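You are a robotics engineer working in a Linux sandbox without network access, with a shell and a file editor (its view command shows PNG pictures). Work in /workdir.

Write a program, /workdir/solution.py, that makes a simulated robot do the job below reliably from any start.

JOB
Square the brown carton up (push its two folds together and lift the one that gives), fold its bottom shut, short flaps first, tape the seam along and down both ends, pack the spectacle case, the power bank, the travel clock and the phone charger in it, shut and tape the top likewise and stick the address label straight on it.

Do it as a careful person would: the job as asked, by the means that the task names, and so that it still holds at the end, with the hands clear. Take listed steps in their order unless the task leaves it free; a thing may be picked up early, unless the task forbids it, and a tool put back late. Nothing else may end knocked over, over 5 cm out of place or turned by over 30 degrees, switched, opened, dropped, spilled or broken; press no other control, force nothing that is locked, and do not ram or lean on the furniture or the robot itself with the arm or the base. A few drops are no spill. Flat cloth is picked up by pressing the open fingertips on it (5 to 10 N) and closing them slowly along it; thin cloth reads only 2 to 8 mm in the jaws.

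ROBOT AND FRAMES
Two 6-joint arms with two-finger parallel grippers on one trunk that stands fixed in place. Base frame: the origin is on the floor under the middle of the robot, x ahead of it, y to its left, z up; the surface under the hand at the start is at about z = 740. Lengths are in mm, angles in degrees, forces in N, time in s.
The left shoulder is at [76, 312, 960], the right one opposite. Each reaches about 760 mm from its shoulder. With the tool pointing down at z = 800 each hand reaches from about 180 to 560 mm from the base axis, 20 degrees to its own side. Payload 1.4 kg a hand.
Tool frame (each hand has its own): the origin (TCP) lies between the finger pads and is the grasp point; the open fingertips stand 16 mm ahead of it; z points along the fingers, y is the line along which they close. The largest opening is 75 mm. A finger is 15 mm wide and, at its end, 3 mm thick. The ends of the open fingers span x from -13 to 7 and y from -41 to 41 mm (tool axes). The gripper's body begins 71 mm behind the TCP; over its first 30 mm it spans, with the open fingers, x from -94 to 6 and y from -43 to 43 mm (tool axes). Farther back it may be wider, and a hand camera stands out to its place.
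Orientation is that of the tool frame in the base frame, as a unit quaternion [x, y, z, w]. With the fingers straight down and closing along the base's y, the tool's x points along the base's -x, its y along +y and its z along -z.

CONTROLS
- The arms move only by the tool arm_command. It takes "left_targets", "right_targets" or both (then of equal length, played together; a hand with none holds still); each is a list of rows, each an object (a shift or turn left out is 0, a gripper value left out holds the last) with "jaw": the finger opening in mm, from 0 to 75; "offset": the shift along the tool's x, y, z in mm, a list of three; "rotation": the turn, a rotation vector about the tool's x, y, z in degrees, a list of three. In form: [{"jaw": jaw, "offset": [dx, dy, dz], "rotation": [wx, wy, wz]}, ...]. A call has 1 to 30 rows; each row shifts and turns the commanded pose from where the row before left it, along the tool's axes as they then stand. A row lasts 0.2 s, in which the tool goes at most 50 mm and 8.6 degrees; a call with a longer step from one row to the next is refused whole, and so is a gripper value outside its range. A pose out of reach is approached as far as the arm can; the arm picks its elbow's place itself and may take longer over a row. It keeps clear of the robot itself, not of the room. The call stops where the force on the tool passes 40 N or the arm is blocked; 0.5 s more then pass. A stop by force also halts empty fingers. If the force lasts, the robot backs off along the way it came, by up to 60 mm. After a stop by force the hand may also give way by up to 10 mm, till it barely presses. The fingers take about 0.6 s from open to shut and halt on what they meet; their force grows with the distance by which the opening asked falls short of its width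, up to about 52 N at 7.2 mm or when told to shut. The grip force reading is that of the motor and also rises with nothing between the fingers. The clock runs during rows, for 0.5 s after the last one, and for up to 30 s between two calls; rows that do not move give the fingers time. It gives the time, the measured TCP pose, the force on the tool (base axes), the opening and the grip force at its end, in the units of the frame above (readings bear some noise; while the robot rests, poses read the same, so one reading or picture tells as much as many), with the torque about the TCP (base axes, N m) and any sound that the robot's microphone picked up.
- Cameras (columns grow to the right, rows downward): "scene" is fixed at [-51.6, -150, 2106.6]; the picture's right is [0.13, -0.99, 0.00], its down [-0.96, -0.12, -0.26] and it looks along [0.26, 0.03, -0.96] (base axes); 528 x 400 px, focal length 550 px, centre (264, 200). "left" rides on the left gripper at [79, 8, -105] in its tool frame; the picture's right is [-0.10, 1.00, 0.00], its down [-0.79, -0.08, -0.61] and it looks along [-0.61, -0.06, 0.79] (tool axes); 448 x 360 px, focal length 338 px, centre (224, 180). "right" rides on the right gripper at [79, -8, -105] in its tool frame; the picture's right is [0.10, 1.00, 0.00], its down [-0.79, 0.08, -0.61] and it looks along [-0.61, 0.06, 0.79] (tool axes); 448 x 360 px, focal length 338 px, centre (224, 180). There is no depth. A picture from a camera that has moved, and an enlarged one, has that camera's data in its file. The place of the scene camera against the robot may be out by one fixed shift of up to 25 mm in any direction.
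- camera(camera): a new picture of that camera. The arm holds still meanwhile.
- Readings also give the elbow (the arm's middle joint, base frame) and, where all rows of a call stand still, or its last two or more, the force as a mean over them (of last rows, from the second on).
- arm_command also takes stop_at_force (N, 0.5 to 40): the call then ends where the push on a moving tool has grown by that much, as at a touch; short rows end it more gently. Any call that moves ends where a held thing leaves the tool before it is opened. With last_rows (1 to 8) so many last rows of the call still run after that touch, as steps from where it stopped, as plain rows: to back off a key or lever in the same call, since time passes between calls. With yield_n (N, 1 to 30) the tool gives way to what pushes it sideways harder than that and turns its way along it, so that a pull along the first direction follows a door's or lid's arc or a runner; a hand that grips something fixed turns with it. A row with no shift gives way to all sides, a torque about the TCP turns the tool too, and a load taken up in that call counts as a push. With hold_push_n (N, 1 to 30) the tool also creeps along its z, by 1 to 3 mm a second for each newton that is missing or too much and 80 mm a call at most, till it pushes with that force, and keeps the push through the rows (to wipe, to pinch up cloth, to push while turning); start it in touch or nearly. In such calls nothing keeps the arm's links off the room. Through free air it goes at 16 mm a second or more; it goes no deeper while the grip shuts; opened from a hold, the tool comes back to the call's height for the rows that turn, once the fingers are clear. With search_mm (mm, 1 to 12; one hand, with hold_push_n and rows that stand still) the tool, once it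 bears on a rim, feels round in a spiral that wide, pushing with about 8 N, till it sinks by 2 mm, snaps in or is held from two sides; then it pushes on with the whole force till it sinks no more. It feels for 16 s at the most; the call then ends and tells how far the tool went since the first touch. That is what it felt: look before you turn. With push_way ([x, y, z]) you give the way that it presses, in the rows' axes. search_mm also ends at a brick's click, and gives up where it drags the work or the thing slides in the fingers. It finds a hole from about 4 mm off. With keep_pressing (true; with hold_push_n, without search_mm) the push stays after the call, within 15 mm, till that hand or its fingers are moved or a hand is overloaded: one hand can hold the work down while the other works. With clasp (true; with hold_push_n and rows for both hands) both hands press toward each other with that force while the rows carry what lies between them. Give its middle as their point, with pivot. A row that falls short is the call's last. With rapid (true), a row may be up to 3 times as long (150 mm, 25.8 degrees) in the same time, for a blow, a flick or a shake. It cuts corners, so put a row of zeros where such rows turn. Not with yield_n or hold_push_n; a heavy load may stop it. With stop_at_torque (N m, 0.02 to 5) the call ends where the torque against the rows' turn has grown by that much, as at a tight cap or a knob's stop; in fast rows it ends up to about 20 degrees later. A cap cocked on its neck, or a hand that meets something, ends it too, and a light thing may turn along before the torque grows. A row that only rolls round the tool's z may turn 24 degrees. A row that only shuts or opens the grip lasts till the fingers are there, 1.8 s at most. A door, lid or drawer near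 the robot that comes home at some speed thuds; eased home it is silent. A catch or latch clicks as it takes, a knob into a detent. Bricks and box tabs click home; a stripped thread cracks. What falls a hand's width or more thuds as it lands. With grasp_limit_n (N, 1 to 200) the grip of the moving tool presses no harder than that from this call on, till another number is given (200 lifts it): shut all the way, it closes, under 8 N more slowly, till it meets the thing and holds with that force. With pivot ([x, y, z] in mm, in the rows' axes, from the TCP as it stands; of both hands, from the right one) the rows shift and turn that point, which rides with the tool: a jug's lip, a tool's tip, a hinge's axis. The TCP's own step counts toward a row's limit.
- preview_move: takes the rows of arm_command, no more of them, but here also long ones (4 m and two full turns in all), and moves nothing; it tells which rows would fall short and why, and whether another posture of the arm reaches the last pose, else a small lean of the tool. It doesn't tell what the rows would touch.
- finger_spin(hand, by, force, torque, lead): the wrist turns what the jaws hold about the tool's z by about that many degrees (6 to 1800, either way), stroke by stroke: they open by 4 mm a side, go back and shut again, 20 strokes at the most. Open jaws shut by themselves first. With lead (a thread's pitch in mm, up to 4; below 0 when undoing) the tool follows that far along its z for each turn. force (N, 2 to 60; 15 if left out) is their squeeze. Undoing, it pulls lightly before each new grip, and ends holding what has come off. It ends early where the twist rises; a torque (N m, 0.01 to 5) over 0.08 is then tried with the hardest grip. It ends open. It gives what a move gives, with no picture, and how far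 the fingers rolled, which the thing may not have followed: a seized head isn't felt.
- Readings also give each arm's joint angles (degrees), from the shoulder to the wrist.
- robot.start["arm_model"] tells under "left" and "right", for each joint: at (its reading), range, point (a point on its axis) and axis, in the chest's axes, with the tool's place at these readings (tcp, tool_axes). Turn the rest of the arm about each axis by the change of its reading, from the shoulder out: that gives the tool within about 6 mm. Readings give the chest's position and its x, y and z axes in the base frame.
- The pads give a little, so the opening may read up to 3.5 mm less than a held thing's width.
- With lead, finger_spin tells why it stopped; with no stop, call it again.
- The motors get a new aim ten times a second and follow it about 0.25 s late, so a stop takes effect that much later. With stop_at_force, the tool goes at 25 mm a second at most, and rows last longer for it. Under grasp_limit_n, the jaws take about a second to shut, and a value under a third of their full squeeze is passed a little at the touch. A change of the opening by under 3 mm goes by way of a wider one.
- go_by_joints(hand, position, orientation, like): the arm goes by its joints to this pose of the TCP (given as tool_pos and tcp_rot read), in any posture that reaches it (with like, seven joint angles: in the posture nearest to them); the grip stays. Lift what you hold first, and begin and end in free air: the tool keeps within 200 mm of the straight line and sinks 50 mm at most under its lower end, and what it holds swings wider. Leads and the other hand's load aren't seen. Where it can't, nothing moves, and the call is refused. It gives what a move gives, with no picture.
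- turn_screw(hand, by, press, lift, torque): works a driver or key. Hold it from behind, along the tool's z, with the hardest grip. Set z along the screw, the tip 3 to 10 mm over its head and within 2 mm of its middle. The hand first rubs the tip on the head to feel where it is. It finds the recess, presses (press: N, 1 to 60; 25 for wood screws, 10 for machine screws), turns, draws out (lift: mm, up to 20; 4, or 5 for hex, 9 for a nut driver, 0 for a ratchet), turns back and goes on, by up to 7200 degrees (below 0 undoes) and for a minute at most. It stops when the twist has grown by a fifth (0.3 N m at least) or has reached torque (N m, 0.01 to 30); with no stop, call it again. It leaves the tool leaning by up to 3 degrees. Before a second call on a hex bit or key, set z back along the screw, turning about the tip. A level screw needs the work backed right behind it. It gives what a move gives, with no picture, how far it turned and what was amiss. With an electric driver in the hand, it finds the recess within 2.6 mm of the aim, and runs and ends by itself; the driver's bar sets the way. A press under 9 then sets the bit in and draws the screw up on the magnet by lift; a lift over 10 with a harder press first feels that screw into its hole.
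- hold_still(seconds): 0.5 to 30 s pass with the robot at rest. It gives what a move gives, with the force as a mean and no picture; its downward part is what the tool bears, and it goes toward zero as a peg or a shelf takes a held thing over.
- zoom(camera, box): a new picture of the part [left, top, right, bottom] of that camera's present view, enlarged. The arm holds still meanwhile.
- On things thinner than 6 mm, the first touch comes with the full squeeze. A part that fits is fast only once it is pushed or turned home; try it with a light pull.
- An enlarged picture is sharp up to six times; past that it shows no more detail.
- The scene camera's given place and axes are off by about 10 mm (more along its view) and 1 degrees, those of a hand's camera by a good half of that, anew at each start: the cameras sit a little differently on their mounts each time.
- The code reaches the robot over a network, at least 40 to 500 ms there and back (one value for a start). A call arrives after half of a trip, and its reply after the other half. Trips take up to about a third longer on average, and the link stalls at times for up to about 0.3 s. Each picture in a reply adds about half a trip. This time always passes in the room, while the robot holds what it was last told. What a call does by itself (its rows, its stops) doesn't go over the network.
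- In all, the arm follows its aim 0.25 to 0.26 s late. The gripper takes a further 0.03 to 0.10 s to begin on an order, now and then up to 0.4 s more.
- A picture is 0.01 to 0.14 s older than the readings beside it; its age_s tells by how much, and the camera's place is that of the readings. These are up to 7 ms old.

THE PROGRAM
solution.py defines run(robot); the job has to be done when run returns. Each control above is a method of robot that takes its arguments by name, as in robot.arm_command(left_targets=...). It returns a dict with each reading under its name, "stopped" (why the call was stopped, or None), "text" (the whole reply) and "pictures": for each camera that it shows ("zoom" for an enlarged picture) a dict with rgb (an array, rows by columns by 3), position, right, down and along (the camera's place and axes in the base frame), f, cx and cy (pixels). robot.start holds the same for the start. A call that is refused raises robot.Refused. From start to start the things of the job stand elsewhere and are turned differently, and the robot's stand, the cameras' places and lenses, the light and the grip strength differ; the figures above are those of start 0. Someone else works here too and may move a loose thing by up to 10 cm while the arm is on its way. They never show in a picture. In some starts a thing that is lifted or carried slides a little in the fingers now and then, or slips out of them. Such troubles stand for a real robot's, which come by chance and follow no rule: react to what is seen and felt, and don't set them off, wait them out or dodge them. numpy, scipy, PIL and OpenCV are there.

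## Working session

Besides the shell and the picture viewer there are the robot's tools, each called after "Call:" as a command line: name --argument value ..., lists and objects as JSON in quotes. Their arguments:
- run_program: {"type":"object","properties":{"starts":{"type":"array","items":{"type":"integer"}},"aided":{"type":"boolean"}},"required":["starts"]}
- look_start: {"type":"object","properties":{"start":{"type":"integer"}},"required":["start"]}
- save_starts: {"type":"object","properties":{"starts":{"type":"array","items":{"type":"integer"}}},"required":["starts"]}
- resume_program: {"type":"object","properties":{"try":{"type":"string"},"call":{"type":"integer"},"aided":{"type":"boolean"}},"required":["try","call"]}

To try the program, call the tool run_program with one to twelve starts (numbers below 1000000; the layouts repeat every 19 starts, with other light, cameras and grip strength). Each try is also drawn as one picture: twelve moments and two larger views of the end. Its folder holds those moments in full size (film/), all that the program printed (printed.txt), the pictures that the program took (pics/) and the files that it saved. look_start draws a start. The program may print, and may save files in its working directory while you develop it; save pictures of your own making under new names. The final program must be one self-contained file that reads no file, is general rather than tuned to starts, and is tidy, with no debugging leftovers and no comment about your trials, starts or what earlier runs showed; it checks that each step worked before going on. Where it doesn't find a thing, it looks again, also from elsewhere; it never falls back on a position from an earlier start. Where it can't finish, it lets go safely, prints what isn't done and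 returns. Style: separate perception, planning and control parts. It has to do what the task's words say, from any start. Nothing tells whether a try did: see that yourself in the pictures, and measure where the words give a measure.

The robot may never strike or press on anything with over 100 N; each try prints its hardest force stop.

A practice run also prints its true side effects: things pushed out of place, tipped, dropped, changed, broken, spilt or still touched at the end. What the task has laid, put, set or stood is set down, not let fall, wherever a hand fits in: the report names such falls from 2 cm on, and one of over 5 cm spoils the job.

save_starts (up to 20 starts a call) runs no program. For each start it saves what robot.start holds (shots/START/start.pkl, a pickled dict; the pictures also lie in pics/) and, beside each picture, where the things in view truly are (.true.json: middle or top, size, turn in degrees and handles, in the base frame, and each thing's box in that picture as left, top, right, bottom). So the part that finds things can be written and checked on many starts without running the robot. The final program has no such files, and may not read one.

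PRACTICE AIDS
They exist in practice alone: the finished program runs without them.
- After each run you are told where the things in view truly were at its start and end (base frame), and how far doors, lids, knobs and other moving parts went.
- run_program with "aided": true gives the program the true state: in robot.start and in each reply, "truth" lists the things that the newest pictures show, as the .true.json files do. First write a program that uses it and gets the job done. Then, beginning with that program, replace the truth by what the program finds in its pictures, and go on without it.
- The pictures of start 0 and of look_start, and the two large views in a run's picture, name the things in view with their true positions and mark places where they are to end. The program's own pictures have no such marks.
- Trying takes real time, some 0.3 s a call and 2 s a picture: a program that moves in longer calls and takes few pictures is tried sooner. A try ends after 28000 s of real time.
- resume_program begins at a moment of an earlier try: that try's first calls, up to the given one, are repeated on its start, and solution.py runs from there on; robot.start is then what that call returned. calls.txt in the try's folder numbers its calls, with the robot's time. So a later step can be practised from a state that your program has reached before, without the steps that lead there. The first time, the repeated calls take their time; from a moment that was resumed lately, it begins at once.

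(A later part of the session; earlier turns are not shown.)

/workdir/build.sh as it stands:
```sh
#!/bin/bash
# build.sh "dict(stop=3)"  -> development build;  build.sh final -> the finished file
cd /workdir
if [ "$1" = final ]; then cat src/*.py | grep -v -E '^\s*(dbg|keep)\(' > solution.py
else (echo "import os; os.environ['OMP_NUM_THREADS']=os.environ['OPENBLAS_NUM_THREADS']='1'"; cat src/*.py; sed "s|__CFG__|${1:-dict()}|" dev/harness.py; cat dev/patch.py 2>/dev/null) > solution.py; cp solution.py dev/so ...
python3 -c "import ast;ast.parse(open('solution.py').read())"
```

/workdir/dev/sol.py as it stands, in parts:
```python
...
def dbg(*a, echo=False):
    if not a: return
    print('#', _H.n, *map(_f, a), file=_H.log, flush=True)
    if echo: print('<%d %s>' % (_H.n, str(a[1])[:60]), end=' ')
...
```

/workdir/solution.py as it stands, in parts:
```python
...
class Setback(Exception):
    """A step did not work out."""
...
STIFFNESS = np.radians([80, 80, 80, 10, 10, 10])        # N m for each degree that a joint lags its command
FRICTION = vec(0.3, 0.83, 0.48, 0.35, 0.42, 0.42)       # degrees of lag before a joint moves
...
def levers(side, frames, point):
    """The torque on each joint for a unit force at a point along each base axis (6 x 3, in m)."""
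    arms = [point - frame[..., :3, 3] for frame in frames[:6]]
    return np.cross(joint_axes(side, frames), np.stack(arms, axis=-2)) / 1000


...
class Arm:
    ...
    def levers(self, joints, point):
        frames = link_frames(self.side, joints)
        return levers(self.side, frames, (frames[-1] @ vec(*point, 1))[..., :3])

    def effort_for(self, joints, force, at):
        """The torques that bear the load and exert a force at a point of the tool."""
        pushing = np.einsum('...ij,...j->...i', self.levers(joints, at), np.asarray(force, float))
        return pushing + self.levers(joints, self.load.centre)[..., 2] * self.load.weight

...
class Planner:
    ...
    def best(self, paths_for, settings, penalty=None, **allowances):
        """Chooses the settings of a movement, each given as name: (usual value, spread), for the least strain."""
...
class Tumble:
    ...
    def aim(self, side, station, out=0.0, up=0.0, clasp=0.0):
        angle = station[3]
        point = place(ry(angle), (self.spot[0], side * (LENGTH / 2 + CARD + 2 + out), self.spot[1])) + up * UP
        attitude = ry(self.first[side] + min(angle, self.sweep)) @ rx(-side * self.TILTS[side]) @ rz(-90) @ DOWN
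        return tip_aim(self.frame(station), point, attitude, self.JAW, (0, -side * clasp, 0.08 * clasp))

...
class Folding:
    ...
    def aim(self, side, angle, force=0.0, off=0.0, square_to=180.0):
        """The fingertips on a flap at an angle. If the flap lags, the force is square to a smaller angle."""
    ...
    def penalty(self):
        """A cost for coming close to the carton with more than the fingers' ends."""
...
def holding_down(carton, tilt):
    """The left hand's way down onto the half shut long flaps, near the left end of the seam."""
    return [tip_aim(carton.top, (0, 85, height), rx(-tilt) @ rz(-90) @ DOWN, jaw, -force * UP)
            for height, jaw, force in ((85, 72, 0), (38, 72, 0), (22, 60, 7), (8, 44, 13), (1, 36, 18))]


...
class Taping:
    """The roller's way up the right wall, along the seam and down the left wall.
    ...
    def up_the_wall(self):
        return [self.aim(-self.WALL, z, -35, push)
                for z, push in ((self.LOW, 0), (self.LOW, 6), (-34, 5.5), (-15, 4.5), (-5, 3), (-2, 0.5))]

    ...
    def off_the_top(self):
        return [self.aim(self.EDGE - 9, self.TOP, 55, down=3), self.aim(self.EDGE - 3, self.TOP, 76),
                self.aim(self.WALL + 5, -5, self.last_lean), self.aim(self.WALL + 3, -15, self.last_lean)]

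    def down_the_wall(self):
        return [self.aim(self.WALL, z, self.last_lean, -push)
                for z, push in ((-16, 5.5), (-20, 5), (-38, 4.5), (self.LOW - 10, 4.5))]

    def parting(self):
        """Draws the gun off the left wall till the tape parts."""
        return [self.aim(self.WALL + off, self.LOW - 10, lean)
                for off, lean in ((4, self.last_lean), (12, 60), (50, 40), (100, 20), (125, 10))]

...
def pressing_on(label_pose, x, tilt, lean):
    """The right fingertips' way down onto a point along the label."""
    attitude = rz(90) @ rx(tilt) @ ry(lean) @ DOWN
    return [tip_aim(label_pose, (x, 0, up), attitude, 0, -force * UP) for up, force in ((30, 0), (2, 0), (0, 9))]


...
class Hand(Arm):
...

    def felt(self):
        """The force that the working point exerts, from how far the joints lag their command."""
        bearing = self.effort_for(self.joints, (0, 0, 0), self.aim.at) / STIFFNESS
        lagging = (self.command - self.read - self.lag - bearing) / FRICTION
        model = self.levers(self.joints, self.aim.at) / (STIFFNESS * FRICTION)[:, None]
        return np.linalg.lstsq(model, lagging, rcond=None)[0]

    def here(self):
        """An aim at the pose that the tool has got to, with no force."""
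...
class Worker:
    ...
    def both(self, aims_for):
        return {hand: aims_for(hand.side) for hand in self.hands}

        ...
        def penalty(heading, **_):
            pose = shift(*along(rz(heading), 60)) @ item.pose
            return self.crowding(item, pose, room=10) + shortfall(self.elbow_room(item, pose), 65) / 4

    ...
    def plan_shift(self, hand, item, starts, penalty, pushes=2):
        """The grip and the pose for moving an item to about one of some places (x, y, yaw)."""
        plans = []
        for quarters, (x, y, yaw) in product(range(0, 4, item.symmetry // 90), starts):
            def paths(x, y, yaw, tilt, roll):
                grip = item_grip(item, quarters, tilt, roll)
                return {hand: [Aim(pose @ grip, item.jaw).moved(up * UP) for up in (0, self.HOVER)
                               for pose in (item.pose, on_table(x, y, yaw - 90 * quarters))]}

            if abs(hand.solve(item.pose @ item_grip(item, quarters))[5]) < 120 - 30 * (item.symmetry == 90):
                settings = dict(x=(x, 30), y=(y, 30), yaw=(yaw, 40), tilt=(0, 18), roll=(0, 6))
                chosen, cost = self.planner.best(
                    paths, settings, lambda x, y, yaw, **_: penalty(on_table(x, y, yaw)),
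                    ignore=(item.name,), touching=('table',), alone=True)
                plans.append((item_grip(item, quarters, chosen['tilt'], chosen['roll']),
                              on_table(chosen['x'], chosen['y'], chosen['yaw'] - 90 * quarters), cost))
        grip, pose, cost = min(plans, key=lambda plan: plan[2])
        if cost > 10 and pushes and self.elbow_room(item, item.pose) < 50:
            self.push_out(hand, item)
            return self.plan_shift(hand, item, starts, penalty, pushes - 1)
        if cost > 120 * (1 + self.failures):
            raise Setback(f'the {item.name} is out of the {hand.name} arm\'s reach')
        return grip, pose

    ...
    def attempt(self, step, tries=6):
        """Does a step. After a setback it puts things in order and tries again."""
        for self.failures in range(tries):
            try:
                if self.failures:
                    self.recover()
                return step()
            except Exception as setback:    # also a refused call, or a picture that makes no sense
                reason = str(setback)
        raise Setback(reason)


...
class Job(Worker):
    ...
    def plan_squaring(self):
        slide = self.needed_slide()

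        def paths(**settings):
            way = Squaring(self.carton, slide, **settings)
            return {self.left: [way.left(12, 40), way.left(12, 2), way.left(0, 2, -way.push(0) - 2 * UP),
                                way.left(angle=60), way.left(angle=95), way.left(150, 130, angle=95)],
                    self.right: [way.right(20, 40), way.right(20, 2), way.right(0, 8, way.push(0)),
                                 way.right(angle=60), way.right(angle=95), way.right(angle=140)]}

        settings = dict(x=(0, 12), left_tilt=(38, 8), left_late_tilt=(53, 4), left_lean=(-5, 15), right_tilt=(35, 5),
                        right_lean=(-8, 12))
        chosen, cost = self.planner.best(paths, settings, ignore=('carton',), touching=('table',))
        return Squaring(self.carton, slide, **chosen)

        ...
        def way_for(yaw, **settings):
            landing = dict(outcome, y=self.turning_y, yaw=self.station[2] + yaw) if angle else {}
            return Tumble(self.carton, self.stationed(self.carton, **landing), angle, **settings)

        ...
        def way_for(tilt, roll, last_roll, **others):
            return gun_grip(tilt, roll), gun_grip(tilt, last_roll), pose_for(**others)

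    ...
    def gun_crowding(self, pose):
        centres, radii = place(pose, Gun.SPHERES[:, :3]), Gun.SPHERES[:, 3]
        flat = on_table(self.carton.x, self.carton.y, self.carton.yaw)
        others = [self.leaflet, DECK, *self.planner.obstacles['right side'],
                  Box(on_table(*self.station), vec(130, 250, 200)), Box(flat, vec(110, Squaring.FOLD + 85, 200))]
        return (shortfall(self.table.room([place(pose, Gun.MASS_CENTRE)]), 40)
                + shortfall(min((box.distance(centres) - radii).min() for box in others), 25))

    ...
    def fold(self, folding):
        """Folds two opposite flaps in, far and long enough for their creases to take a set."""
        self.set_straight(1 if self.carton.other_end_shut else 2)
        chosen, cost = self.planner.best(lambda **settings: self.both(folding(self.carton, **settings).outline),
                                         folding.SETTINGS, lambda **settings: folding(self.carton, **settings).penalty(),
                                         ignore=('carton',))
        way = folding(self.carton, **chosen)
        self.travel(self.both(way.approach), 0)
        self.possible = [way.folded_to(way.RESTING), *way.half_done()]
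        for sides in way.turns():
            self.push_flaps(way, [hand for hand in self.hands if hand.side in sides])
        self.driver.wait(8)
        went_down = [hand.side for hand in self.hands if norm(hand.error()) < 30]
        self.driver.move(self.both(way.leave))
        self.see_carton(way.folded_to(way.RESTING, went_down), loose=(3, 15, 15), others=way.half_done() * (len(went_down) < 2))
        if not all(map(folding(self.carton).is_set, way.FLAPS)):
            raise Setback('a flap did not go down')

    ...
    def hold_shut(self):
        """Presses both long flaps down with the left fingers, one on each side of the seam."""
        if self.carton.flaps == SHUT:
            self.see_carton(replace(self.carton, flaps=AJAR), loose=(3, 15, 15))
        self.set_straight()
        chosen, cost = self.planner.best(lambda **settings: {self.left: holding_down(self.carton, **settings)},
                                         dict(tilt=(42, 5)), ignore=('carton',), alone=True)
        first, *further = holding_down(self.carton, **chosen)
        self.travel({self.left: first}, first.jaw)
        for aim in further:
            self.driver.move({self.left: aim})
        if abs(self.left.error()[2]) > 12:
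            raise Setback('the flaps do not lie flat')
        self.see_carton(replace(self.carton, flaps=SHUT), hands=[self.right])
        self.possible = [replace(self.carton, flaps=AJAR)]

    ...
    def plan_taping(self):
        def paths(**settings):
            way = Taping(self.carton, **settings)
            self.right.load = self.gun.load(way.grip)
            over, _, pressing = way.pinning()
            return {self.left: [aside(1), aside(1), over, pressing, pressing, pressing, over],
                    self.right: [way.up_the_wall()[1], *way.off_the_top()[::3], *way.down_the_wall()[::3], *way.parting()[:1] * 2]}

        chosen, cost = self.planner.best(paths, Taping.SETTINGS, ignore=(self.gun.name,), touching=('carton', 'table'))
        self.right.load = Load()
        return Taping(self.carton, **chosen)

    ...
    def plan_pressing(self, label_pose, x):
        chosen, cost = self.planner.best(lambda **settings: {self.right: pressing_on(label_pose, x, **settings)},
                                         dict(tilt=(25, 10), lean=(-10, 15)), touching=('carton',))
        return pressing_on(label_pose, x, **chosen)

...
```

```bash
cd /workdir; cat src/55_movements.py
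```

```text
def tip_aim(frame, point, attitude, jaw=None, force=(0, 0, 0)):
    """An aim with the fingertips at a point. The point, the attitude and the force are given in a frame."""
    return Aim(frame @ shift(*point) @ attitude @ shift(*-TIP), jaw, along(frame, *force))


def aside(side):
    """Where a hand is out of the way, up and out to its own side."""
    return Aim(shift(270, 380 * side, 1020) @ ry(-15) @ DOWN, 0)


def shortfall(value, wanted):
    """A cost for a clearance in mm that is less than wanted."""
    return max(wanted - value, 0) ** 2 / 12


def item_grip(item, quarters, tilt=0.0, roll=0.0, offset=0.0):
    """The tool's pose in an item's frame for a grip across it, with the fingertips just clear of the table."""
    return rz(90 * quarters) @ shift(offset, 0, 21.5 + item.size[2] / 10 + 0.45 * abs(roll)) @ rx(roll) @ ry(tilt) @ DOWN


def pushing_out(item, heading, lean, tilt, turned):
    """The shut fingertips' way down behind an item and on with it, leaning over it to keep clear of the deck."""
    frame = on_table(*item.pose[:2, 3], heading)
    box, = item.boxes()
    behind = next(x for x in range(0, -120, -1) if box.distance(place(frame, [(x, y, 10) for y in (-15, 15)])).min() > 10)
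    behind -= 15 * sin(lean)
    return [tip_aim(frame, (behind + x, 0, z), ry(lean) @ rz(turned) @ ry(tilt) @ DOWN, 0)
            for x, z in ((40, 70), (8, 35), (0, 7), (70, 7), (60, 9), (70, 70))]


class Squaring:
    """The left fingertips stop the carton's left fold while the right ones lift the other and carry it over.

    As it begins to open, both slide it away from the robot by `slide`, or its flaps would catch under the deck.
    """

    FOLD = (LENGTH + WIDTH) / 2
    ANGLES, FORCES = (0, 5, 12, 19, 28, 40, 60, 75, 90), (15, 15, 15, 14, 11, 8, 4, 3, 3)

    def __init__(self, carton, slide, x, left_tilt, left_late_tilt, left_lean, right_tilt, right_lean):
        self.carton, self.slide, self.x = carton, slide, x
        self.first_angle = carton.corner if carton.corner > 7 else 0.0
        self.frame = on_table(carton.x, carton.y, carton.yaw) @ shift(x)
        self.left_tilts, self.left_lean = (left_tilt, left_late_tilt), left_lean
        self.right_attitude = rx(right_tilt) @ ry(right_lean) @ DOWN
        self.left_fold = (LENGTH + WIDTH * cos(self.first_angle)) / 2

    def slid(self, angle):
        return np.interp(angle - self.first_angle, (4, 12), (0, self.slide))

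    def left(self, out=0.0, up=0.0, force=(0, 0, 0), angle=0.0):
        late = np.interp(angle, (35, 60), (0, 1))
        attitude = rx(-np.interp(late, (0, 1), self.left_tilts)) @ ry(self.left_lean) @ DOWN
        return tip_aim(self.frame, (self.slid(angle), self.left_fold + out, up + 2 * late), attitude, 0, force)

    def right(self, out=0.0, up=0.0, force=(0, 0, 0), angle=0.0):
        point = (self.slid(angle), self.left_fold - LENGTH - WIDTH * cos(angle) - out, WIDTH * sin(angle) + up)
        return tip_aim(self.frame, point, self.right_attitude, 0, force)

    def push(self, angle):
        """The force along the line from the right fold to the left one. With less, the whole carton would rise."""
        return np.interp(angle, self.ANGLES, self.FORCES) * unit(vec(0, LENGTH + WIDTH * cos(angle), -WIDTH * sin(angle)))

    def stages(self):
        return [self.first_angle] + [angle for angle in self.ANGLES if angle > self.first_angle + 3]

    def opened_to(self, corner):
        x, y, _ = place(self.frame, (self.slide - self.x, self.left_fold - 5 - (LENGTH + WIDTH * cos(corner)) / 2, 0))
        return replace(self.carton, x=x, y=y, corner=corner)


class Tumble:
    """Both hands clasp the carton's end walls, turn it over by an angle, away from the robot, and set it down."""

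    JAW, CLASP, SPAN = 62.0, 7.0, LENGTH + 14
    TILTS = {1: 57.0, -1: 53.0}         # any steeper, and the hands' bodies would meet the walls
    SETTINGS = dict(middle=(-20, 20), skew=(0, 12), short_by=(0, 9), x=(0, 12), z=(0, 12), turning_x=(0, 25))

    def __init__(self, before, after, angle, middle, skew, short_by, x, z, turning_x):
        self.before, self.after, self.angle, self.turning_x = before, after, angle, turning_x
        self.sweep = max(angle - abs(short_by), 0)      # the carton tips the rest of the way as it is set down
        self.first = {side: middle + side * skew - self.sweep / 2 for side in self.TILTS}
        self.spot = x, z
        self.corners = place(inv(shift(*before.pose[:3, 3]) @ rz(before.yaw)), np.vstack(before.solids()))
        self.edge = self.corners[place(ry(45), self.corners)[:, 2].argmin()]

    def frame(self, station):
        """The level frame in the carton's middle, placed as if the carton rolled home over its lower edge."""
        x, y, yaw, angle, lift = station
        ahead = (place(ry(self.angle), self.edge) - place(ry(max(angle, self.angle - 30)), self.edge))[0]
        return on_table(x, y, yaw) @ shift(ahead * (angle > 0), 0, lift - place(ry(angle), self.corners)[:, 2].min())

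    def aim(self, side, station, out=0.0, up=0.0, clasp=0.0):
        angle = station[3]
        point = place(ry(angle), (self.spot[0], side * (LENGTH / 2 + CARD + 2 + out), self.spot[1])) + up * UP
        attitude = ry(self.first[side] + min(angle, self.sweep)) @ rx(-side * self.TILTS[side]) @ rz(-90) @ DOWN
        return tip_aim(self.frame(station), point, attitude, self.JAW, (0, -side * clasp, 0.08 * clasp))

    def stations(self):
        """Place, angle turned and height over the table, from the clasp to the setting down."""
        a, b = self.before, self.after
        turning = [(b.x + self.turning_x * min(3 - 3 * share, 1), b.y, a.yaw + share * (b.yaw - a.yaw), share * self.sweep, 22)
                   for share in np.linspace(0.1, 1, 6)]
        return [(a.x, a.y, a.yaw, 0, 0), (a.x, a.y, a.yaw, 0, 28), *turning,
                (b.x, b.y, b.yaw, self.sweep, 14), (b.x, b.y, b.yaw, self.sweep, 0), (b.x, b.y, b.yaw, self.angle, -1)]

    def swept(self):
        """The places that the carton's corners pass as it turns, and those as it is set down."""
        places = [place(self.frame(station) @ ry(station[3]), self.corners) for station in self.stations()]
        return np.vstack(places[2:-4]), np.vstack(places[-4:])

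    def approach(self, side):
        return [self.aim(side, self.stations()[0], *away) for away in ((45, 35), (22, 0), (0, 0))]

    def carry(self, side):
        return [self.aim(side, station, clasp=self.CLASP) for station in self.stations()]

    def leave(self, side):
        return [self.aim(side, self.stations()[-1], *away) for away in ((0, 2), (22, 5), (45, 25))]


class Folding:
    """Each hand's shut fingers fold one of two opposite flaps in, so that their pushes cancel."""

    REACH = 52.0        # from the crease to the fingertips
    FLAPS, RESTING = {}, 0.0
    STAGES = ()         # angles, each with the force to push with
    HARDER = {}         # the extra forces to try at a stage where the flaps catch on the edges of those under them
    SHARE = {1: 1.0, -1: 0.4}       # each hand's part of these; the softer right arm would shoot off its flap

    def __init__(self, carton, **settings):
        self.carton, self.settings = carton, settings

    def stance(self, side, angle):
        """The fingertips' shift and the tool's attitude, in the carton's axes."""
        raise NotImplementedError

    def aim(self, side, angle, force=0.0, off=0.0, square_to=180.0):
        """The fingertips on a flap at an angle. If the flap lags, the force is square to a smaller angle."""
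        flap, pushed = (inv(self.carton.pose) @ self.carton.flap(self.FLAPS[side], at) for at in (angle, min(angle, square_to)))
        aside, attitude = self.stance(side, angle)
        resting = self.carton.flaps[self.FLAPS[side]]
        if resting > 12 and angle > 0:
            force *= np.interp(angle, (resting, 1.5 * resting), (0, 1))
        return tip_aim(self.carton.pose, place(flap, (4 + off, 0, self.REACH)) + aside, attitude, 0, along(pushed, -force))

    def is_set(self, side):
        return self.carton.flaps[self.FLAPS[side]] > self.RESTING - 12

    def turns(self):
        """The sides that go through the stages together."""
        return [list(self.FLAPS)]

    def half_done(self):
        """The states, as far as they can be told apart by sight, in which a flap has stayed up."""
        return []

    def reached(self, side, tip):
        """The angle to which fingertips at some place have folded their flap."""
        out, _, up = place(inv(self.carton.flap(self.FLAPS[side], 0)), tip)
        return wrap(atan2(4 - out, up) - 90) + 90

    def approach(self, side):
        return self.aim(side, self.STAGES[0][0], off=10).moved(35 * UP)

    def outline(self, side):
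        return [self.approach(side)] + [self.aim(side, *stage) for stage in self.STAGES]

    def leave(self, side):
        back = [self.aim(side, angle) for angle, _ in self.STAGES[-2::-1] if angle > self.RESTING - 45]
        return back + [back[-1].moved(35 * UP)]

    def folded_to(self, angle, sides=(1, -1)):
        return replace(self.carton, flaps=tuple(angle if which in map(self.FLAPS.get, sides) else before
                                                for which, before in enumerate(self.carton.flaps)))

    def penalty(self):
        """A cost for coming close to the carton with more than the fingers' ends."""
        gaps = {side: [] for side in self.FLAPS}
        for angle, _ in self.STAGES[::-3]:
            boxes = self.folded_to(angle).flap_boxes()
            for side in self.FLAPS:
                spheres = hand_spheres(side, 0)[6:]
                centres = place(self.aim(side, angle).pose, spheres[:, :3])
                gaps[side] += [(box.distance(centres) - spheres[:, 3]).min() for box in boxes]
        return sum(shortfall(min(own), 6) for own in gaps.values())


class ShortFolding(Folding):
    FLAPS, RESTING = {1: LEFT, -1: RIGHT}, 88.0
    REACH = 56.0
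    STAGES = ((-25, 0), (0, 0), (14, 2.5), (32, 4), (52, 4.3), (75, 4.3), (100, 4), (120, 4), (138, 4), (154, 4))
    HARDER, SHARE = {32: (0, 1, 2)}, {1: 1.0, -1: 1.0}
    SETTINGS = dict(x=(-25, 12), left_lean=(-5, 8), right_lean=(-5, 8), left_tilt=(10, 5), right_tilt=(8, 5))

    def stance(self, side, angle):
        hand = 'left' if side > 0 else 'right'
        tilt = np.interp(angle, (0, 100, 154), (35, 26, self.settings[hand + '_tilt']))
        return (self.settings['x'], 0, 0), rx(-side * tilt) @ ry(self.settings[hand + '_lean']) @ DOWN

    def aim(self, side, angle, force=0.0, off=0.0, square_to=180.0):
        """If only the other flap is still up, a hand braces its wall against the other hand's push."""
        if self.is_set(side) and not self.is_set(-side):
            return super().aim(side, 0, force * max(cos(angle), 0), off + 20 * (angle < 0)).moved(-(self.REACH + 14) * UP)
        return super().aim(side, angle, force, off, square_to)


class LongFolding(Folding):
    FLAPS, RESTING = {1: NEAR, -1: FAR}, 52.0
    STAGES = ((-18, 0), (0, 0), (12, 4), (26, 7), (36, 8), (50, 8), (68, 7.6), (84, 7.5), (91, 8.5))
    HARDER = {36: (0, 1.3, 2.6, 4, 5.5, 7), 50: (0, 2, 4), 68: (0, 2, 4)}
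    SETTINGS = dict(y=(0, 15), left_tilt=(42, 8), left_lean=(-18, 4), first_tilt=(48, 10), last_tilt=(42, 8),
                    first_lean=(17, 4), last_lean=(12, 8))

    def stance(self, side, angle):
        """The hands lean away from their flaps, so that the fingertips touch first."""
        chosen = self.settings
        tilt, lean = chosen['left_tilt'], chosen['left_lean']
        if side < 0:
            tilt = np.interp(angle, (12, 84), (chosen['first_tilt'], chosen['last_tilt']))
            lean = np.interp(angle, (0, 20), (chosen['first_lean'], chosen['last_lean']))
        lean *= np.interp(angle, (-18, 0), (0.2 + 0.2 * side, 1))
        return (7 * (side < 0 and angle <= 0), chosen['y'], 0), ry(lean) @ rx(-side * tilt) @ rz(-90 * side) @ DOWN

    def turns(self):
        """A flap that is set already goes first, and its hand holds the carton for the other."""
        if self.is_set(1) == self.is_set(-1):
            return super().turns()
        return [[side] for side in sorted(self.FLAPS, key=self.is_set, reverse=True)]

    def half_done(self):
        return [replace(self.carton, flaps=(*pair, *self.carton.flaps[2:]))
                for pair in ((self.RESTING, 18), (18, self.RESTING), (18, 18))]


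def holding_down(carton, tilt):
    """The left hand's way down onto the half shut long flaps, near the left end of the seam."""
    return [tip_aim(carton.top, (0, 85, height), rx(-tilt) @ rz(-90) @ DOWN, jaw, -force * UP)
            for height, jaw, force in ((85, 72, 0), (38, 72, 0), (22, 60, 7), (8, 44, 13), (1, 36, 18))]


def gun_grip(tilt, roll=0.0, turned=False):
    """The tool's pose in the gun's frame for a grip on the handle. Turned, the fingers' narrow side faces the roll."""
    x, z = (-195, Gun.MIDDLE - 7) if turned else (-208 - 0.6 * max(tilt, 0), Gun.MIDDLE - 2)
    return shift(x, 30.8, z + 0.2 * abs(roll)) @ rz(2.2 + 180 * turned) @ rx(roll) @ ry(tilt) @ DOWN


class Taping:
    """The roller's way up the right wall, along the seam and down the left wall.

    The soft arm cannot press on an edge without slipping off it, so the roller rounds each edge as its push fades.
    """

    SETTINGS = dict(tilt=(4, 5), last_lean=(82, 6), drift=(5, 5),
                    x=(-55, 8), y=(10, 35), yaw=(-68, 25), pitch=(-30, 12), roll=(25, 35))
    GRIP = gun_grip(4, turned=True)
    STANDING = ry(90) @ rx(180)         # the gun with its roller down and the roll to the right
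    EDGE = LENGTH / 2 + CARD
    WALL, TOP, LOW = EDGE + Gun.ROLLER_RADIUS, Gun.ROLLER_RADIUS, -45.0     # places of the roller's axis

    def __init__(self, carton, tilt, last_lean, drift, x, y, yaw, pitch, roll):
        self.frame, self.grip, self.last_lean = carton.top, gun_grip(tilt, turned=True), last_lean
        self.drift = drift      # away from the robot at the left wall, where the wrist comes close to the deck
        self.pinned_at, self.pinning_attitude = (x, y), rz(yaw) @ ry(pitch) @ rz(roll) @ DOWN

    def aim(self, y, z, lean, along_seam=0.0, down=0.0):
        x = np.interp(y, (25, self.WALL, self.WALL + 4), (0, self.drift, self.drift + 7))
        gun = self.frame @ shift(x, y, z) @ rx(-lean) @ self.STANDING @ shift(*-Gun.ROLLER)
        roller = tuple(place(inv(self.grip), Gun.ROLLER))
        return Aim(gun @ self.grip, None, along(self.frame, 0, along_seam, -down), roller)

    def approach(self):
        return [self.aim(-self.WALL - off, self.LOW, -35) for off in (70, 12)]

    def up_the_wall(self):
        return [self.aim(-self.WALL, z, -35, push)
                for z, push in ((self.LOW, 0), (self.LOW, 6), (-34, 5.5), (-15, 4.5), (-5, 3), (-2, 0.5))]

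    def onto_the_top(self):
        return [self.aim(2 - self.WALL, self.TOP + 2, -22), self.aim(16 - self.EDGE, self.TOP + 6, -12)]

    def first_half(self):
        """As far as is needed for the strip to keep the flaps shut."""
        return [self.aim(y, self.TOP, lean, push, 5.5) for y, lean, push in ((22 - self.EDGE, -12, 1.0), (23, -15, 0.6))]

    def second_half(self):
        return [self.aim(self.EDGE - 22, self.TOP, 50, down=5.5)]

    def off_the_top(self):
        return [self.aim(self.EDGE - 9, self.TOP, 55, down=3), self.aim(self.EDGE - 3, self.TOP, 76),
                self.aim(self.WALL + 5, -5, self.last_lean), self.aim(self.WALL + 3, -15, self.last_lean)]

    def down_the_wall(self):
        return [self.aim(self.WALL, z, self.last_lean, -push)
                for z, push in ((-16, 5.5), (-20, 5), (-38, 4.5), (self.LOW - 10, 4.5))]

    def parting(self):
        """Draws the gun off the left wall till the tape parts."""
        return [self.aim(self.WALL + off, self.LOW - 10, lean)
                for off, lean in ((4, self.last_lean), (12, 60), (50, 40), (100, 20), (125, 10))]

    def pinning(self):
        """The left fingertips' way, over the right arm, down onto the near flap, to keep the carton from sliding."""
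        return [tip_aim(self.frame, (*self.pinned_at, up), self.pinning_attitude, 0, -force * UP)
                for up, force in ((35, 0), (2, 0), (0, 13))]


@dataclass
class Slot:
    """An item's place in the carton, and how the hand has to grip it and lean to fit in with it."""
    place: tuple
    offset: float
    tilt: float = 0.0
    roll: float = 0.0


class Packing:
    """The right hand's way into the open carton with an item. The slots are clear of the short flaps' swing."""

    FLOOR = 2 * CARD + 0.6
    SLOTS = {'spectacle case': Slot((27, 0, 0), 7, roll=10), 'power bank': Slot((-19, -43, 0), -28, -6),
             'travel clock': Slot((-19, 41, 0), 15, 12), 'phone charger': Slot((-18, -4, 24), 3)}

    def __init__(self, carton, item, yaw):
        slot = self.SLOTS[item.name]
        self.grip, self.yaw = item_grip(item, 0, slot.tilt, 0, slot.offset), yaw
        self.frame = on_table(carton.x, carton.y, carton.yaw) @ shift(z=self.FLOOR)
        self.pose = self.frame @ shift(*slot.place) @ rz(yaw - 90)
        self.held = self.pose @ shift(z=0.4 * item.size[1] * sin(slot.roll)) @ rx(slot.roll)
        self.inward = along(self.frame, -14 * np.sign(slot.place[0]), 8 - slot.tilt)
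        self.heights = vec(LONG_WALL + FLAP + 18, 75, 48) - slot.place[2]

    def aim(self, up, off_the_walls=False):
        return Aim(self.held @ self.grip, at=(0, 0, 0)).moved(up * UP + off_the_walls * self.inward)

    def way_in(self):
        return [self.aim(up, off) for up, off in zip(self.heights, (True, True, False))]

    def making_room(self):
        """The shut fingers' way to slide the spectacle case up to the far wall, where the open hand does not fit."""
        return [tip_aim(self.frame, (x, -3, z), ry(-7) @ rz(self.yaw - 90) @ DOWN, 0)
                for x, z in ((10, 56), (-14, 52), (-14, 17), (20, 17), (8, 20), (8, 70))]


class Labelling:
    """The left hand takes the label by its free edge and lays it, drooping end first, beside the seam."""

    SETTINGS = dict(pitch=(27, 3), skew=(0, 12), roll=(0, 6), y=(0, 15))

    def __init__(self, feeder, flip, pitch, skew, roll, y):
        self.edge = feeder.pose @ shift(-Feeder.LABEL[0] / 2, 0, Feeder.LABEL[2])
        self.attitude, self.roll, self.y = ry(pitch) @ rz(skew) @ ry(90) @ rz(90 * flip), roll, y

    def target(self, carton):
        return carton.top @ shift(-28, self.y) @ rz(-90)

    def to_feeder(self):
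        return [Aim(self.edge @ shift(x, 0, z) @ self.attitude @ rz(self.roll), 40) for x, z in ((-55, 22), (-1, 7))]

    def from_feeder(self):
        return [Aim(self.edge @ shift(x, 0, z) @ self.attitude @ rz(self.roll)) for x, z in ((-22, 13), (-75, 25), (-95, 95))]

    def in_fingers(self, tool):
        """The corners of the part of the held label that droops ahead of the fingers."""
        return place(tool @ inv(self.attitude), [(reach, y, -0.7 * reach) for reach in (25, 85) for y in (-30, 30)])

    def load(self):
        drooping = [(reach, y, -0.7 * reach) for reach in (25, 55, 85) for y in (-22, 22)]
        return Load(np.column_stack([place(inv(self.attitude), drooping), np.full(len(drooping), 16)]))

    def laying(self, carton):
        return [Aim(self.target(carton) @ shift(x, 0, z) @ self.attitude)
                for x, z in ((-39, 110), (-39, 78), (-55, 51), (-65, 34), (-67, 21))]

    def leaving(self, carton):
        return [Aim(self.target(carton) @ shift(x, 0, z) @ self.attitude) for x, z in ((-85, 20), (-105, 24), (-115, 55))]


def pressing_on(label_pose, x, tilt, lean):
    """The right fingertips' way down onto a point along the label."""
    attitude = rz(90) @ rx(tilt) @ ry(lean) @ DOWN
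    return [tip_aim(label_pose, (x, 0, up), attitude, 0, -force * UP) for up, force in ((30, 0), (2, 0), (0, 9))]
```

```bash
cd /workdir; cat src/30_things.py; sed -n 150,287p src/45_finding.py
```

```text
# ======================================================================================================
# MODELS OF THE THINGS
# ======================================================================================================

def rounded_block(length, width, low, high, radius, bevel=0.0, centre=(0, 0)):
    """The corners of a block with rounded upright edges and a bevelled top and bottom."""
    angles = np.arange(0, 360, 22.5) + 11.25
    rim = np.column_stack([cos(angles), sin(angles)])
    core = np.sign(rim) * (vec(length, width) / 2 - radius) + centre
    layers = {(low, bevel), (low + bevel, 0), (high - bevel, 0), (high, bevel)}
    return np.vstack([np.column_stack([core + (radius - inset) * 1.01 * rim, np.full(len(rim), z)])
                      for z, inset in layers])


class Thing:
    """A rigid thing on the table. Its frame is on the table top, with x along its length."""

    WEIGHT, MASS_CENTRE = 1.0, (0, 0, 0)
    SET_IN = ()         # the colours that must be seen round it
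    SIDES = (1, -1)     # of the arms that may take it

    def __init__(self, name, colours, parts, symmetry=180):
        self.name, self.colours, self.parts, self.symmetry = name, colours, parts, symmetry
        self.pose = None
        self.low, self.high = np.vstack(parts).min(axis=0), np.vstack(parts).max(axis=0)
        self.size = self.high - self.low
        self.width = self.size[1]                   # where it is gripped
        self.jaw = min(self.width + 20, OPEN)       # the opening for that

    def spheres(self):
        radius = self.size[2] / 2
        x, y = self.size[:2] / 2 - radius
        return np.array([(a, b, radius, radius) for a in np.linspace(-x, x, int(x / 15) + 2) for b in (-y, y)])

    def load(self, grip):
        spheres = self.spheres()
        return Load(np.column_stack([place(inv(grip), spheres[:, :3]), spheres[:, 3]]), self.WEIGHT,
                    tuple(place(inv(grip), self.MASS_CENTRE)), self, grip)

    def solids(self, pose=None):
        return [place(self.pose if pose is None else pose, part) for part in self.parts]

    def boxes(self, pose=None):
        return [Box((self.pose if pose is None else pose) @ shift(*(part.min(axis=0) + part.max(axis=0)) / 2),
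                    np.ptp(part, axis=0) / 2) for part in self.parts]


def on_table(x, y, yaw=0.0):
    return shift(x, y, TABLE) @ rz(yaw)


def goods():
    """The things to pack, in the order in which they go in."""
    return [Thing('spectacle case', ('wine',), [rounded_block(135, 52, 0, 34, 18, 7)]),
            Thing('power bank', ('blue',), [rounded_block(92, 52, 0, 23, 6, 2)]),
            Thing('travel clock', ('green',), [rounded_block(54, 54, 0, 26, 8, 2)], 90),
            Thing('phone charger', ('white', 'grey'), [rounded_block(48, 42, 0, 28, 5, 2)])]


class Feeder(Thing):
    """The label feeder, known by the white label that lies on it. Its frame is under the middle of the label."""

    LABEL = vec(114, 76, 75)    # the label's length and width, and its height over the table
    BERTH = 8.0                 # further room to leave round the label, which sticks to what brushes it
    SET_IN, SIDES = ('black',), (1,)

    def __init__(self):
        super().__init__('address label', ('white', 'grey'), self.label_at(self.LABEL[2]).parts)

    @classmethod
    def label_at(cls, height):
        """The label by itself, lying flat at a height over the table."""
        return Thing('label', ('white', 'grey'), [rounded_block(*cls.LABEL[:2], height - 0.5, height, 2)])

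    def boxes(self, pose=None):
        pose = self.pose if pose is None else pose
        return [Box(pose @ shift(26, 0, 37), vec(60, 60, 38)),
                Box(pose @ shift(z=self.LABEL[2]), self.LABEL * (0.5, 0.5, 0) + self.BERTH)]


class Gun(Thing):
    """The tape gun, which lies on its side. Its frame is under the roller, with x from the handle to the roller."""

    SIDES = (-1,)
    MIDDLE = 29.0       # the height of its middle plane as it lies
    ROLLER, ROLLER_RADIUS = vec(1, 4, MIDDLE), 12.0
    JAW = 56.0
    ROLL = (-106, 60)
    WEIGHT, MASS_CENTRE = 3.7, (-125, 48, MIDDLE)
    SPHERES = vec(0, 0, MIDDLE, 0) + ([(0, 0, z, 13) for z in (-15, 0, 15)] + [(-35, 15, 0, 26), (-160, 65, -20, 15)]
                                      + [(-106 + 27 * cos(a), 60 + 27 * sin(a), 0, 32) for a in range(0, 360, 60)]
                                      + [(x, 30, 0, 17) for x in range(-170, -296, -22)])

    def __init__(self):
        hub = rounded_block(74, 74, 55, 56, 37, centre=self.ROLL)
        handle = place(shift(-230, 29.5) @ rz(2.2), rounded_block(130, 24, 13, 45, 5, 4))
        super().__init__('tape gun', ('red',), [hub, handle], 360)
        self.width, self.jaw = 24.0, self.JAW

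    def spheres(self):
        return self.SPHERES

    def boxes(self, pose=None):
        pose = self.pose if pose is None else pose
        roll = [Box(pose @ shift(*self.ROLL, 28) @ rz(angle), vec(52, 22, 28)) for angle in range(0, 180, 45)]
        return roll + [Box(pose @ shift(-25, 10, 28), vec(38, 23, 28)), super().boxes(pose)[1]]


LENGTH, WIDTH, CARD = 220.0, 150.0, 3.4         # inside the carton, and the thickness of its card
LONG_WALL, SHORT_WALL, FLAP, TUBE = 101.0, 93.0, 75.0, 252.0
NEAR, FAR, LEFT, RIGHT = range(4)
UPRIGHT, AJAR, SHUT = (0, 0, 0, 0), (55, 55, 88, 88), (90, 90, 90, 90)      # the flaps' angles


@dataclass
class Carton:
    """The carton. Its frame is in the middle of its walls, with y along it and z towards the end being worked on."""
    x: float
    y: float
    yaw: float = 0.0
    corner: float = 2.0             # the angle between its walls, 90 when square
    flaps: tuple = UPRIGHT          # how far the near, far, left and right flap of that end are folded in
    lying: bool = True              # that end is towards the robot; else it is up
    other_end_shut: bool = False
    name = 'carton'

    @property
    def pose(self):
        standing = LONG_WALL / 2 + CARD if self.other_end_shut else TUBE / 2
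        height = CARD + WIDTH / 2 * sin(self.corner) if self.lying else standing
        return on_table(self.x, self.y, self.yaw) @ shift(z=height) @ ry(-90 * self.lying)

    @property
    def top(self):
        """The frame in the middle of the shut end's outer face."""
        return self.pose @ shift(z=LONG_WALL / 2 + CARD / 2)

    def wall(self, which):
        """A wall's frame, with x pointing out and z as the carton's, and the wall's length and height."""
        across = vec(sin(self.corner), -cos(self.corner), 0) * WIDTH / 2
        if which in (NEAR, FAR):
            return self.pose @ rz(180 * (which == NEAR)) @ shift(*across) @ shift(CARD / 2), LENGTH, LONG_WALL
        end = rz(180 * (which == RIGHT)) @ shift(y=LENGTH / 2) @ rz(self.corner) @ shift(CARD / 2)
        return self.pose @ end, WIDTH, SHORT_WALL

    def flap(self, which, angle):
        """A flap's frame in the middle of its hinge, with z along the flap and x out of its outer face."""
        wall, _, height = self.wall(which)
        return wall @ shift(z=height / 2) @ ry(-angle)

    def wall_boxes(self):
        """The walls, with the flaps of the other end while these stand open."""
        below = CARD if self.other_end_shut else FLAP
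        return [Box(wall @ shift(z=-below / 2), vec(CARD, length + CARD, height + below) / 2)
                for wall, length, height in map(self.wall, range(4))]

    def flap_boxes(self):
        return [Box(self.flap(which, angle) @ shift(z=FLAP / 2), vec(CARD, self.wall(which)[1] - CARD, FLAP) / 2)
                for which, angle in enumerate(self.flaps)]

    def boxes(self):
        return self.wall_boxes() + self.flap_boxes()

    def solids(self):
        flaps = [box.corners() for box in self.flap_boxes()]
        body = [box.corners() for box in self.wall_boxes()]
        return [np.vstack(body + flaps)] if np.ptp(self.flaps) < 8 else [np.vstack(body)] + flaps


    """The share of the solids' outline in view along which an edge is seen."""
    support = np.concatenate([silhouette.support(solids) for silhouette in silhouettes])
    return support.sum() / (len(support) + 30)


def match_quality(silhouettes, solids):
    """1 where the solids just cover coloured patches with sharp edges, 0 or less where they have nothing to do with them."""
    coloured, inside, spilt, band = np.sum([silhouette.tally(solids) for silhouette in silhouettes], axis=0)
    sharp = np.concatenate([one.sharp[np.abs(one.offsets(solids)[0]) < 6] for one in silhouettes])
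    return (coloured / (inside + 100) - spilt / (band + 20)) * min(sharp.sum() / (0.6 * len(sharp) + 5), 1)


def fit_outline(silhouettes, solids_for, start, spread, scales=(8, 5, 3, 2, 1.5, 1.5)):
    """The values, near a start, for which the outline of the solids lies on the silhouettes' edges."""
    def residuals(values):
        solids = solids_for(values)
        offsets, alike = map(np.concatenate, zip(*[silhouette.offsets(solids) for silhouette in silhouettes]))
        return offsets, 0.1 * alike
    return robust_fit(residuals, vec(*start), vec(*spread), scales)


def setting_quality(silhouettes, solids, colours):
    """1 where a good part of what lies round the solids has certain colours."""
    _, _, coloured, band = np.sum([one.tally(solids, one.view.coloured(colours)) for one in silhouettes], axis=0)
    return min(coloured / (0.2 * band + 1), 1)


def find_thing(thing, views, behind=(), where=None, doubt=30):
    """The pose of a thing and how well it matches. `where` tells the places at which it may be, and `doubt` how
    far its pose as known so far may be out if it has not been moved."""
    silhouettes = [Silhouette(view, thing.colours, behind, convex=not thing.SET_IN) for view in views]
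    main = thing.parts[0]
    spots = np.vstack([silhouette.blobs(TABLE + main[:, 2].mean(), np.ptp(main, axis=0)[:2].prod())
                       for silhouette in silhouettes])
    spots = [spot for number, spot in enumerate(spots)
             if (where is None or where(spot)) and not (norm(spots[:number] - spot, axis=1) < 8).any()]

    def pose_for(values):
        return on_table(*values) @ shift(*-main.mean(axis=0)[:2])

    def solids_for(values):
        return thing.solids(pose_for(values))

    def seeing(values):
        return [one for one in silhouettes if max(one.view.shows(part).mean() for part in solids_for(values)) > 0.25]

    def fitted(start, spread):
        values = fit_outline(seeing(start), solids_for, start, (spread,) * 3)
        quality = match_quality(seeing(start), solids_for(values))
        return values, quality * (setting_quality(seeing(start), solids_for(values), thing.SET_IN) if thing.SET_IN else 1)

    matches = [(None, 0.0)]
    known = None if thing.pose is None else vec(*thing.solids()[0].mean(axis=0)[:2], heading(thing.pose))
    if known is not None and seeing(known):
        values, quality = fitted(known, doubt)
        matches.append((pose_for(values), quality * (1.2 if abs(values[2] - known[2]) < 15 else 1)))
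    nearly_square = thing.size[0] < 1.6 * thing.size[1] and thing.symmetry > 90
    for spot in spots:
        witnesses = seeing((*spot, 0))
        start = max((vec(*spot, yaw) for yaw in range(-thing.symmetry // 2, thing.symmetry // 2, 10)),
                    key=lambda values: sum(one.overlap(solids_for(values)) for one in witnesses))
        for turned in filter(seeing, [start, vec(*spot, wrap(start[2] + 90, thing.symmetry))][:1 + nearly_square]):
            values, quality = fitted(turned, 30)
            if all(any((view.covered([part]) & ~view.hidden).sum() > 300 for view in views) for part in solids_for(values)):
                matches.append((pose_for(values), quality))
    return max(matches, key=lambda match: match[1])


def find_carton(expected, views, loose=(), roam=60):
    """The carton near where it is expected, and how well it matches. `loose` gives the spread of further values:
    the angle between its walls, then those of its flaps."""
    silhouettes = [Silhouette(view, ('card', 'orange')) for view in views]
    start = vec(expected.x, expected.y, expected.yaw, expected.corner, *expected.flaps)

    def carton_for(values):
        x, y, yaw, corner, *flaps = np.r_[values, start[len(values):]]
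        return replace(expected, x=x, y=y, yaw=yaw, corner=corner, flaps=tuple(flaps))

    shape = carton_for((0, 0, 0)).solids()

    def mismatch(values):
        solids = [place(shift(*values[:2]) @ rz(values[2]), corners) for corners in shape]
        return -sum(silhouette.overlap(solids) for silhouette in silhouettes)

    rough, _ = descend(mismatch, start[:3], vec(roam, roam, roam / 5), 250, np.random.default_rng(0))
    results = []
    for first in (start[:3], rough):
        values = fit_outline(silhouettes, lambda values: carton_for(values).solids(),
                             np.r_[first, start[3:3 + len(loose)]], (30, 30, 10, *loose), (14, 10, 7, 5, 3, 2, 1.5, 1.5))
        results.append((carton_for(values), outline_quality(silhouettes, carton_for(values).solids())))
    return max(results, key=lambda result: result[1])


def taped_share(views, carton):
    """The share that differs from the card on both sides, of the seam or of its way down an end, whichever is least."""
    stretches = [(UP, [(y, 0) for y in np.linspace(-0.45, 0.45, 20) * LENGTH])]
    stretches += [((0, side, 0), [(side * (LENGTH / 2 + CARD), -z) for z in range(14, 34, 3)]) for side in (-1, 1)]
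    across = np.add.outer((-50, 0, 50), np.linspace(-10, 10, 9)).ravel()
    shares = []
    for normal, places in stretches:
        points = place(carton.top, [[(x, y, z) for x in across] for y, z in places])
        seen, taped = np.zeros(len(points), bool), np.zeros(len(points), bool)
        for view in views:
            if unit(view.pose[:3, 3] - points[0, 0]) @ along(carton.top, *normal) > 0.2:
                bands = tints(sampled(cv2.blur(view.rgb, (3, 3)), view.pixels(points))).reshape(len(points), 3, -1, 3)
                contrast = norm(np.diff(np.median(bands, axis=2), axis=1), axis=-1).min(axis=1)
                shown = view.shows(points).all(axis=1)
                seen, taped = seen | shown, taped | shown & (contrast > 0.07)
        shares.append(taped.sum() / max(seen.sum(), 3))
    return min(shares)


def seen_share(views, corners, colours):
    """The largest share of a solid's picture that one of the views shows in certain colours."""
    colours = (*colours, *TINGED.get(colours[0], ()))
    parts = [(view, view.covered([corners])) for view in views]
    return max((filled(view.coloured(colours) & part) & ~view.hidden).sum() / (part.sum() + 100) for view, part in parts)


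class TableTop:
    """Where the table top is, as a convex outline round the places at which it was seen."""

    def __init__(self, views, back):
        grid = table_grid()
        votes = sum((sampled(view.coloured(('table',)).astype(np.float32), view.pixels(grid)) - 0.6)
                    * view.shows(grid) for view in views)
        seen = grown(~grown(votes <= 0, 3), 3) & (grid[..., 0] < back)
        self.outline = cv2.convexHull(grid[seen][:, :2].astype(np.float32))
        self.back = back

    def room(self, points):
        """How far the outermost of some points is inside the table's edge."""
        return min(cv2.pointPolygonTest(self.outline, (float(x), float(y)), True) for x, y, *_ in points)

    def may_hold(self, spot):
        return self.room([(min(spot[0], self.back - 100), spot[1])]) > -25 and spot[0] < self.back + 150
```

```bash
cd /workdir; cp -r src dev/src_108b; python3 - <<'EOF'
import sys; sys.path.insert(0,'dev'); from ed import *
rep("""        chosen, cost = self.planner.best(paths, settings, ignore=('carton',), touching=('table',))
        dbg('squaring', slide, chosen, cost)""","""        chosen, _ = self.planner.best(paths, settings, ignore=('carton',), touching=('table',))
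        dbg('squaring', slide, chosen, _)""")
rep("""            chosen, cost = self.planner.best(
                paths, dict(tilt=(0, 15), roll=(0, 10), last_roll=(0, 6), **settings),
                lambda **chosen: self.gun_crowding(way_for(**chosen)[2]), ignore=(self.gun.name,), touching=('table',), alone=True)
            dbg('gun shift', chosen, cost)""","""            chosen, _ = self.planner.best(paths, dict(tilt=(0, 15), roll=(0, 10), last_roll=(0, 6), **settings),
                                          lambda **chosen: self.gun_crowding(way_for(**chosen)[2]),
                                          ignore=(self.gun.name,), touching=('table',), alone=True)
            dbg('gun shift', chosen, _)""")
rep("""        chosen, cost = self.planner.best(lambda **settings: self.both(folding(self.carton, **settings).outline),
                                         folding.SETTINGS, lambda **settings: folding(self.carton, **settings).penalty(),
                                         ignore=('carton',))
        dbg('fold', chosen, cost)""","""        chosen, _ = self.planner.best(lambda **settings: self.both(folding(self.carton, **settings).outline),
                                      folding.SETTINGS, lambda **settings: folding(self.carton, **settings).penalty(),
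                                      ignore=('carton',))
        dbg('fold', chosen, _)""")
rep("""        chosen, cost = self.planner.best(lambda **settings: {self.left: holding_down(self.carton, **settings)},
                                         dict(tilt=(42, 5)), ignore=('carton',), alone=True)
        dbg('hold', chosen, cost)""","""        chosen, _ = self.planner.best(lambda **settings: {self.left: holding_down(self.carton, **settings)},
                                      dict(tilt=(42, 5)), ignore=('carton',), alone=True)
        dbg('hold', chosen, _)""")
rep("""                    self.right: [way.up_the_wall()[1], *way.off_the_top()[::3], *way.down_the_wall()[::3], *way.parting()[:1] * 2]}

        chosen, cost = self.planner.best(paths, Taping.SETTINGS, ignore=(self.gun.name,), touching=('carton', 'table'))
        dbg('taping', chosen, cost)""","""                    self.right: [way.up_the_wall()[1], *way.off_the_top()[::3], *way.down_the_wall()[::3],
                                 *way.parting()[:1] * 2]}

        chosen, _ = self.planner.best(paths, Taping.SETTINGS, ignore=(self.gun.name,), touching=('carton', 'table'))
        dbg('taping', chosen, _)""")
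rep("""        chosen, cost = self.planner.best(lambda **settings: {self.right: pressing_on(label_pose, x, **settings)},
                                         dict(tilt=(25, 10), lean=(-10, 15)), touching=('carton',))
        dbg('press', chosen, cost)""","""        chosen, _ = self.planner.best(lambda **settings: {self.right: pressing_on(label_pose, x, **settings)},
                                      dict(tilt=(25, 10), lean=(-10, 15)), touching=('carton',))
        dbg('press', chosen, _)""")
rep('''    def felt(self):
        """The force that the working point exerts, from how far the joints lag their command."""
        bearing = self.effort_for(self.joints, (0, 0, 0), self.aim.at) / STIFFNESS
        lagging = (self.command - self.read - self.lag - bearing) / FRICTION
        model = self.levers(self.joints, self.aim.at) / (STIFFNESS * FRICTION)[:, None]
        return np.linalg.lstsq(model, lagging, rcond=None)[0]

''','')
rep("""                reason = str(setback)
        raise Setback(reason)""","""                reason = str(setback)
                print(f'Setback: {reason}')
        raise Setback(reason)""")
EOF
grep -n "levers" src/*.py; ./build.sh final; python3 dev/lint.py; python3 -c "
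import solution; print('ok')"; cp solution.py dev/final_109.py
```

```text
src/20_robot.py:70:def levers(side, frames, point):
src/20_robot.py:79:    effects = np.hstack([levers(side, frames, frames[-1][:3, 3]), 0.3 * joint_axes(side, frames)])
src/20_robot.py:85:    return sum(-weight * levers(side, frames, frames[link][..., :3, :] @ vec(*centre, 1))[..., 2]
src/20_robot.py:202:    def levers(self, joints, point):
src/20_robot.py:204:        return levers(self.side, frames, (frames[-1] @ vec(*point, 1))[..., :3])
src/20_robot.py:208:        pushing = np.einsum('...ij,...j->...i', self.levers(joints, at), np.asarray(force, float))
src/20_robot.py:209:        return pushing + self.levers(joints, self.load.centre)[..., 2] * self.load.weight
unused var side 1354 stance
unused var angle 1354 stance
ok
```

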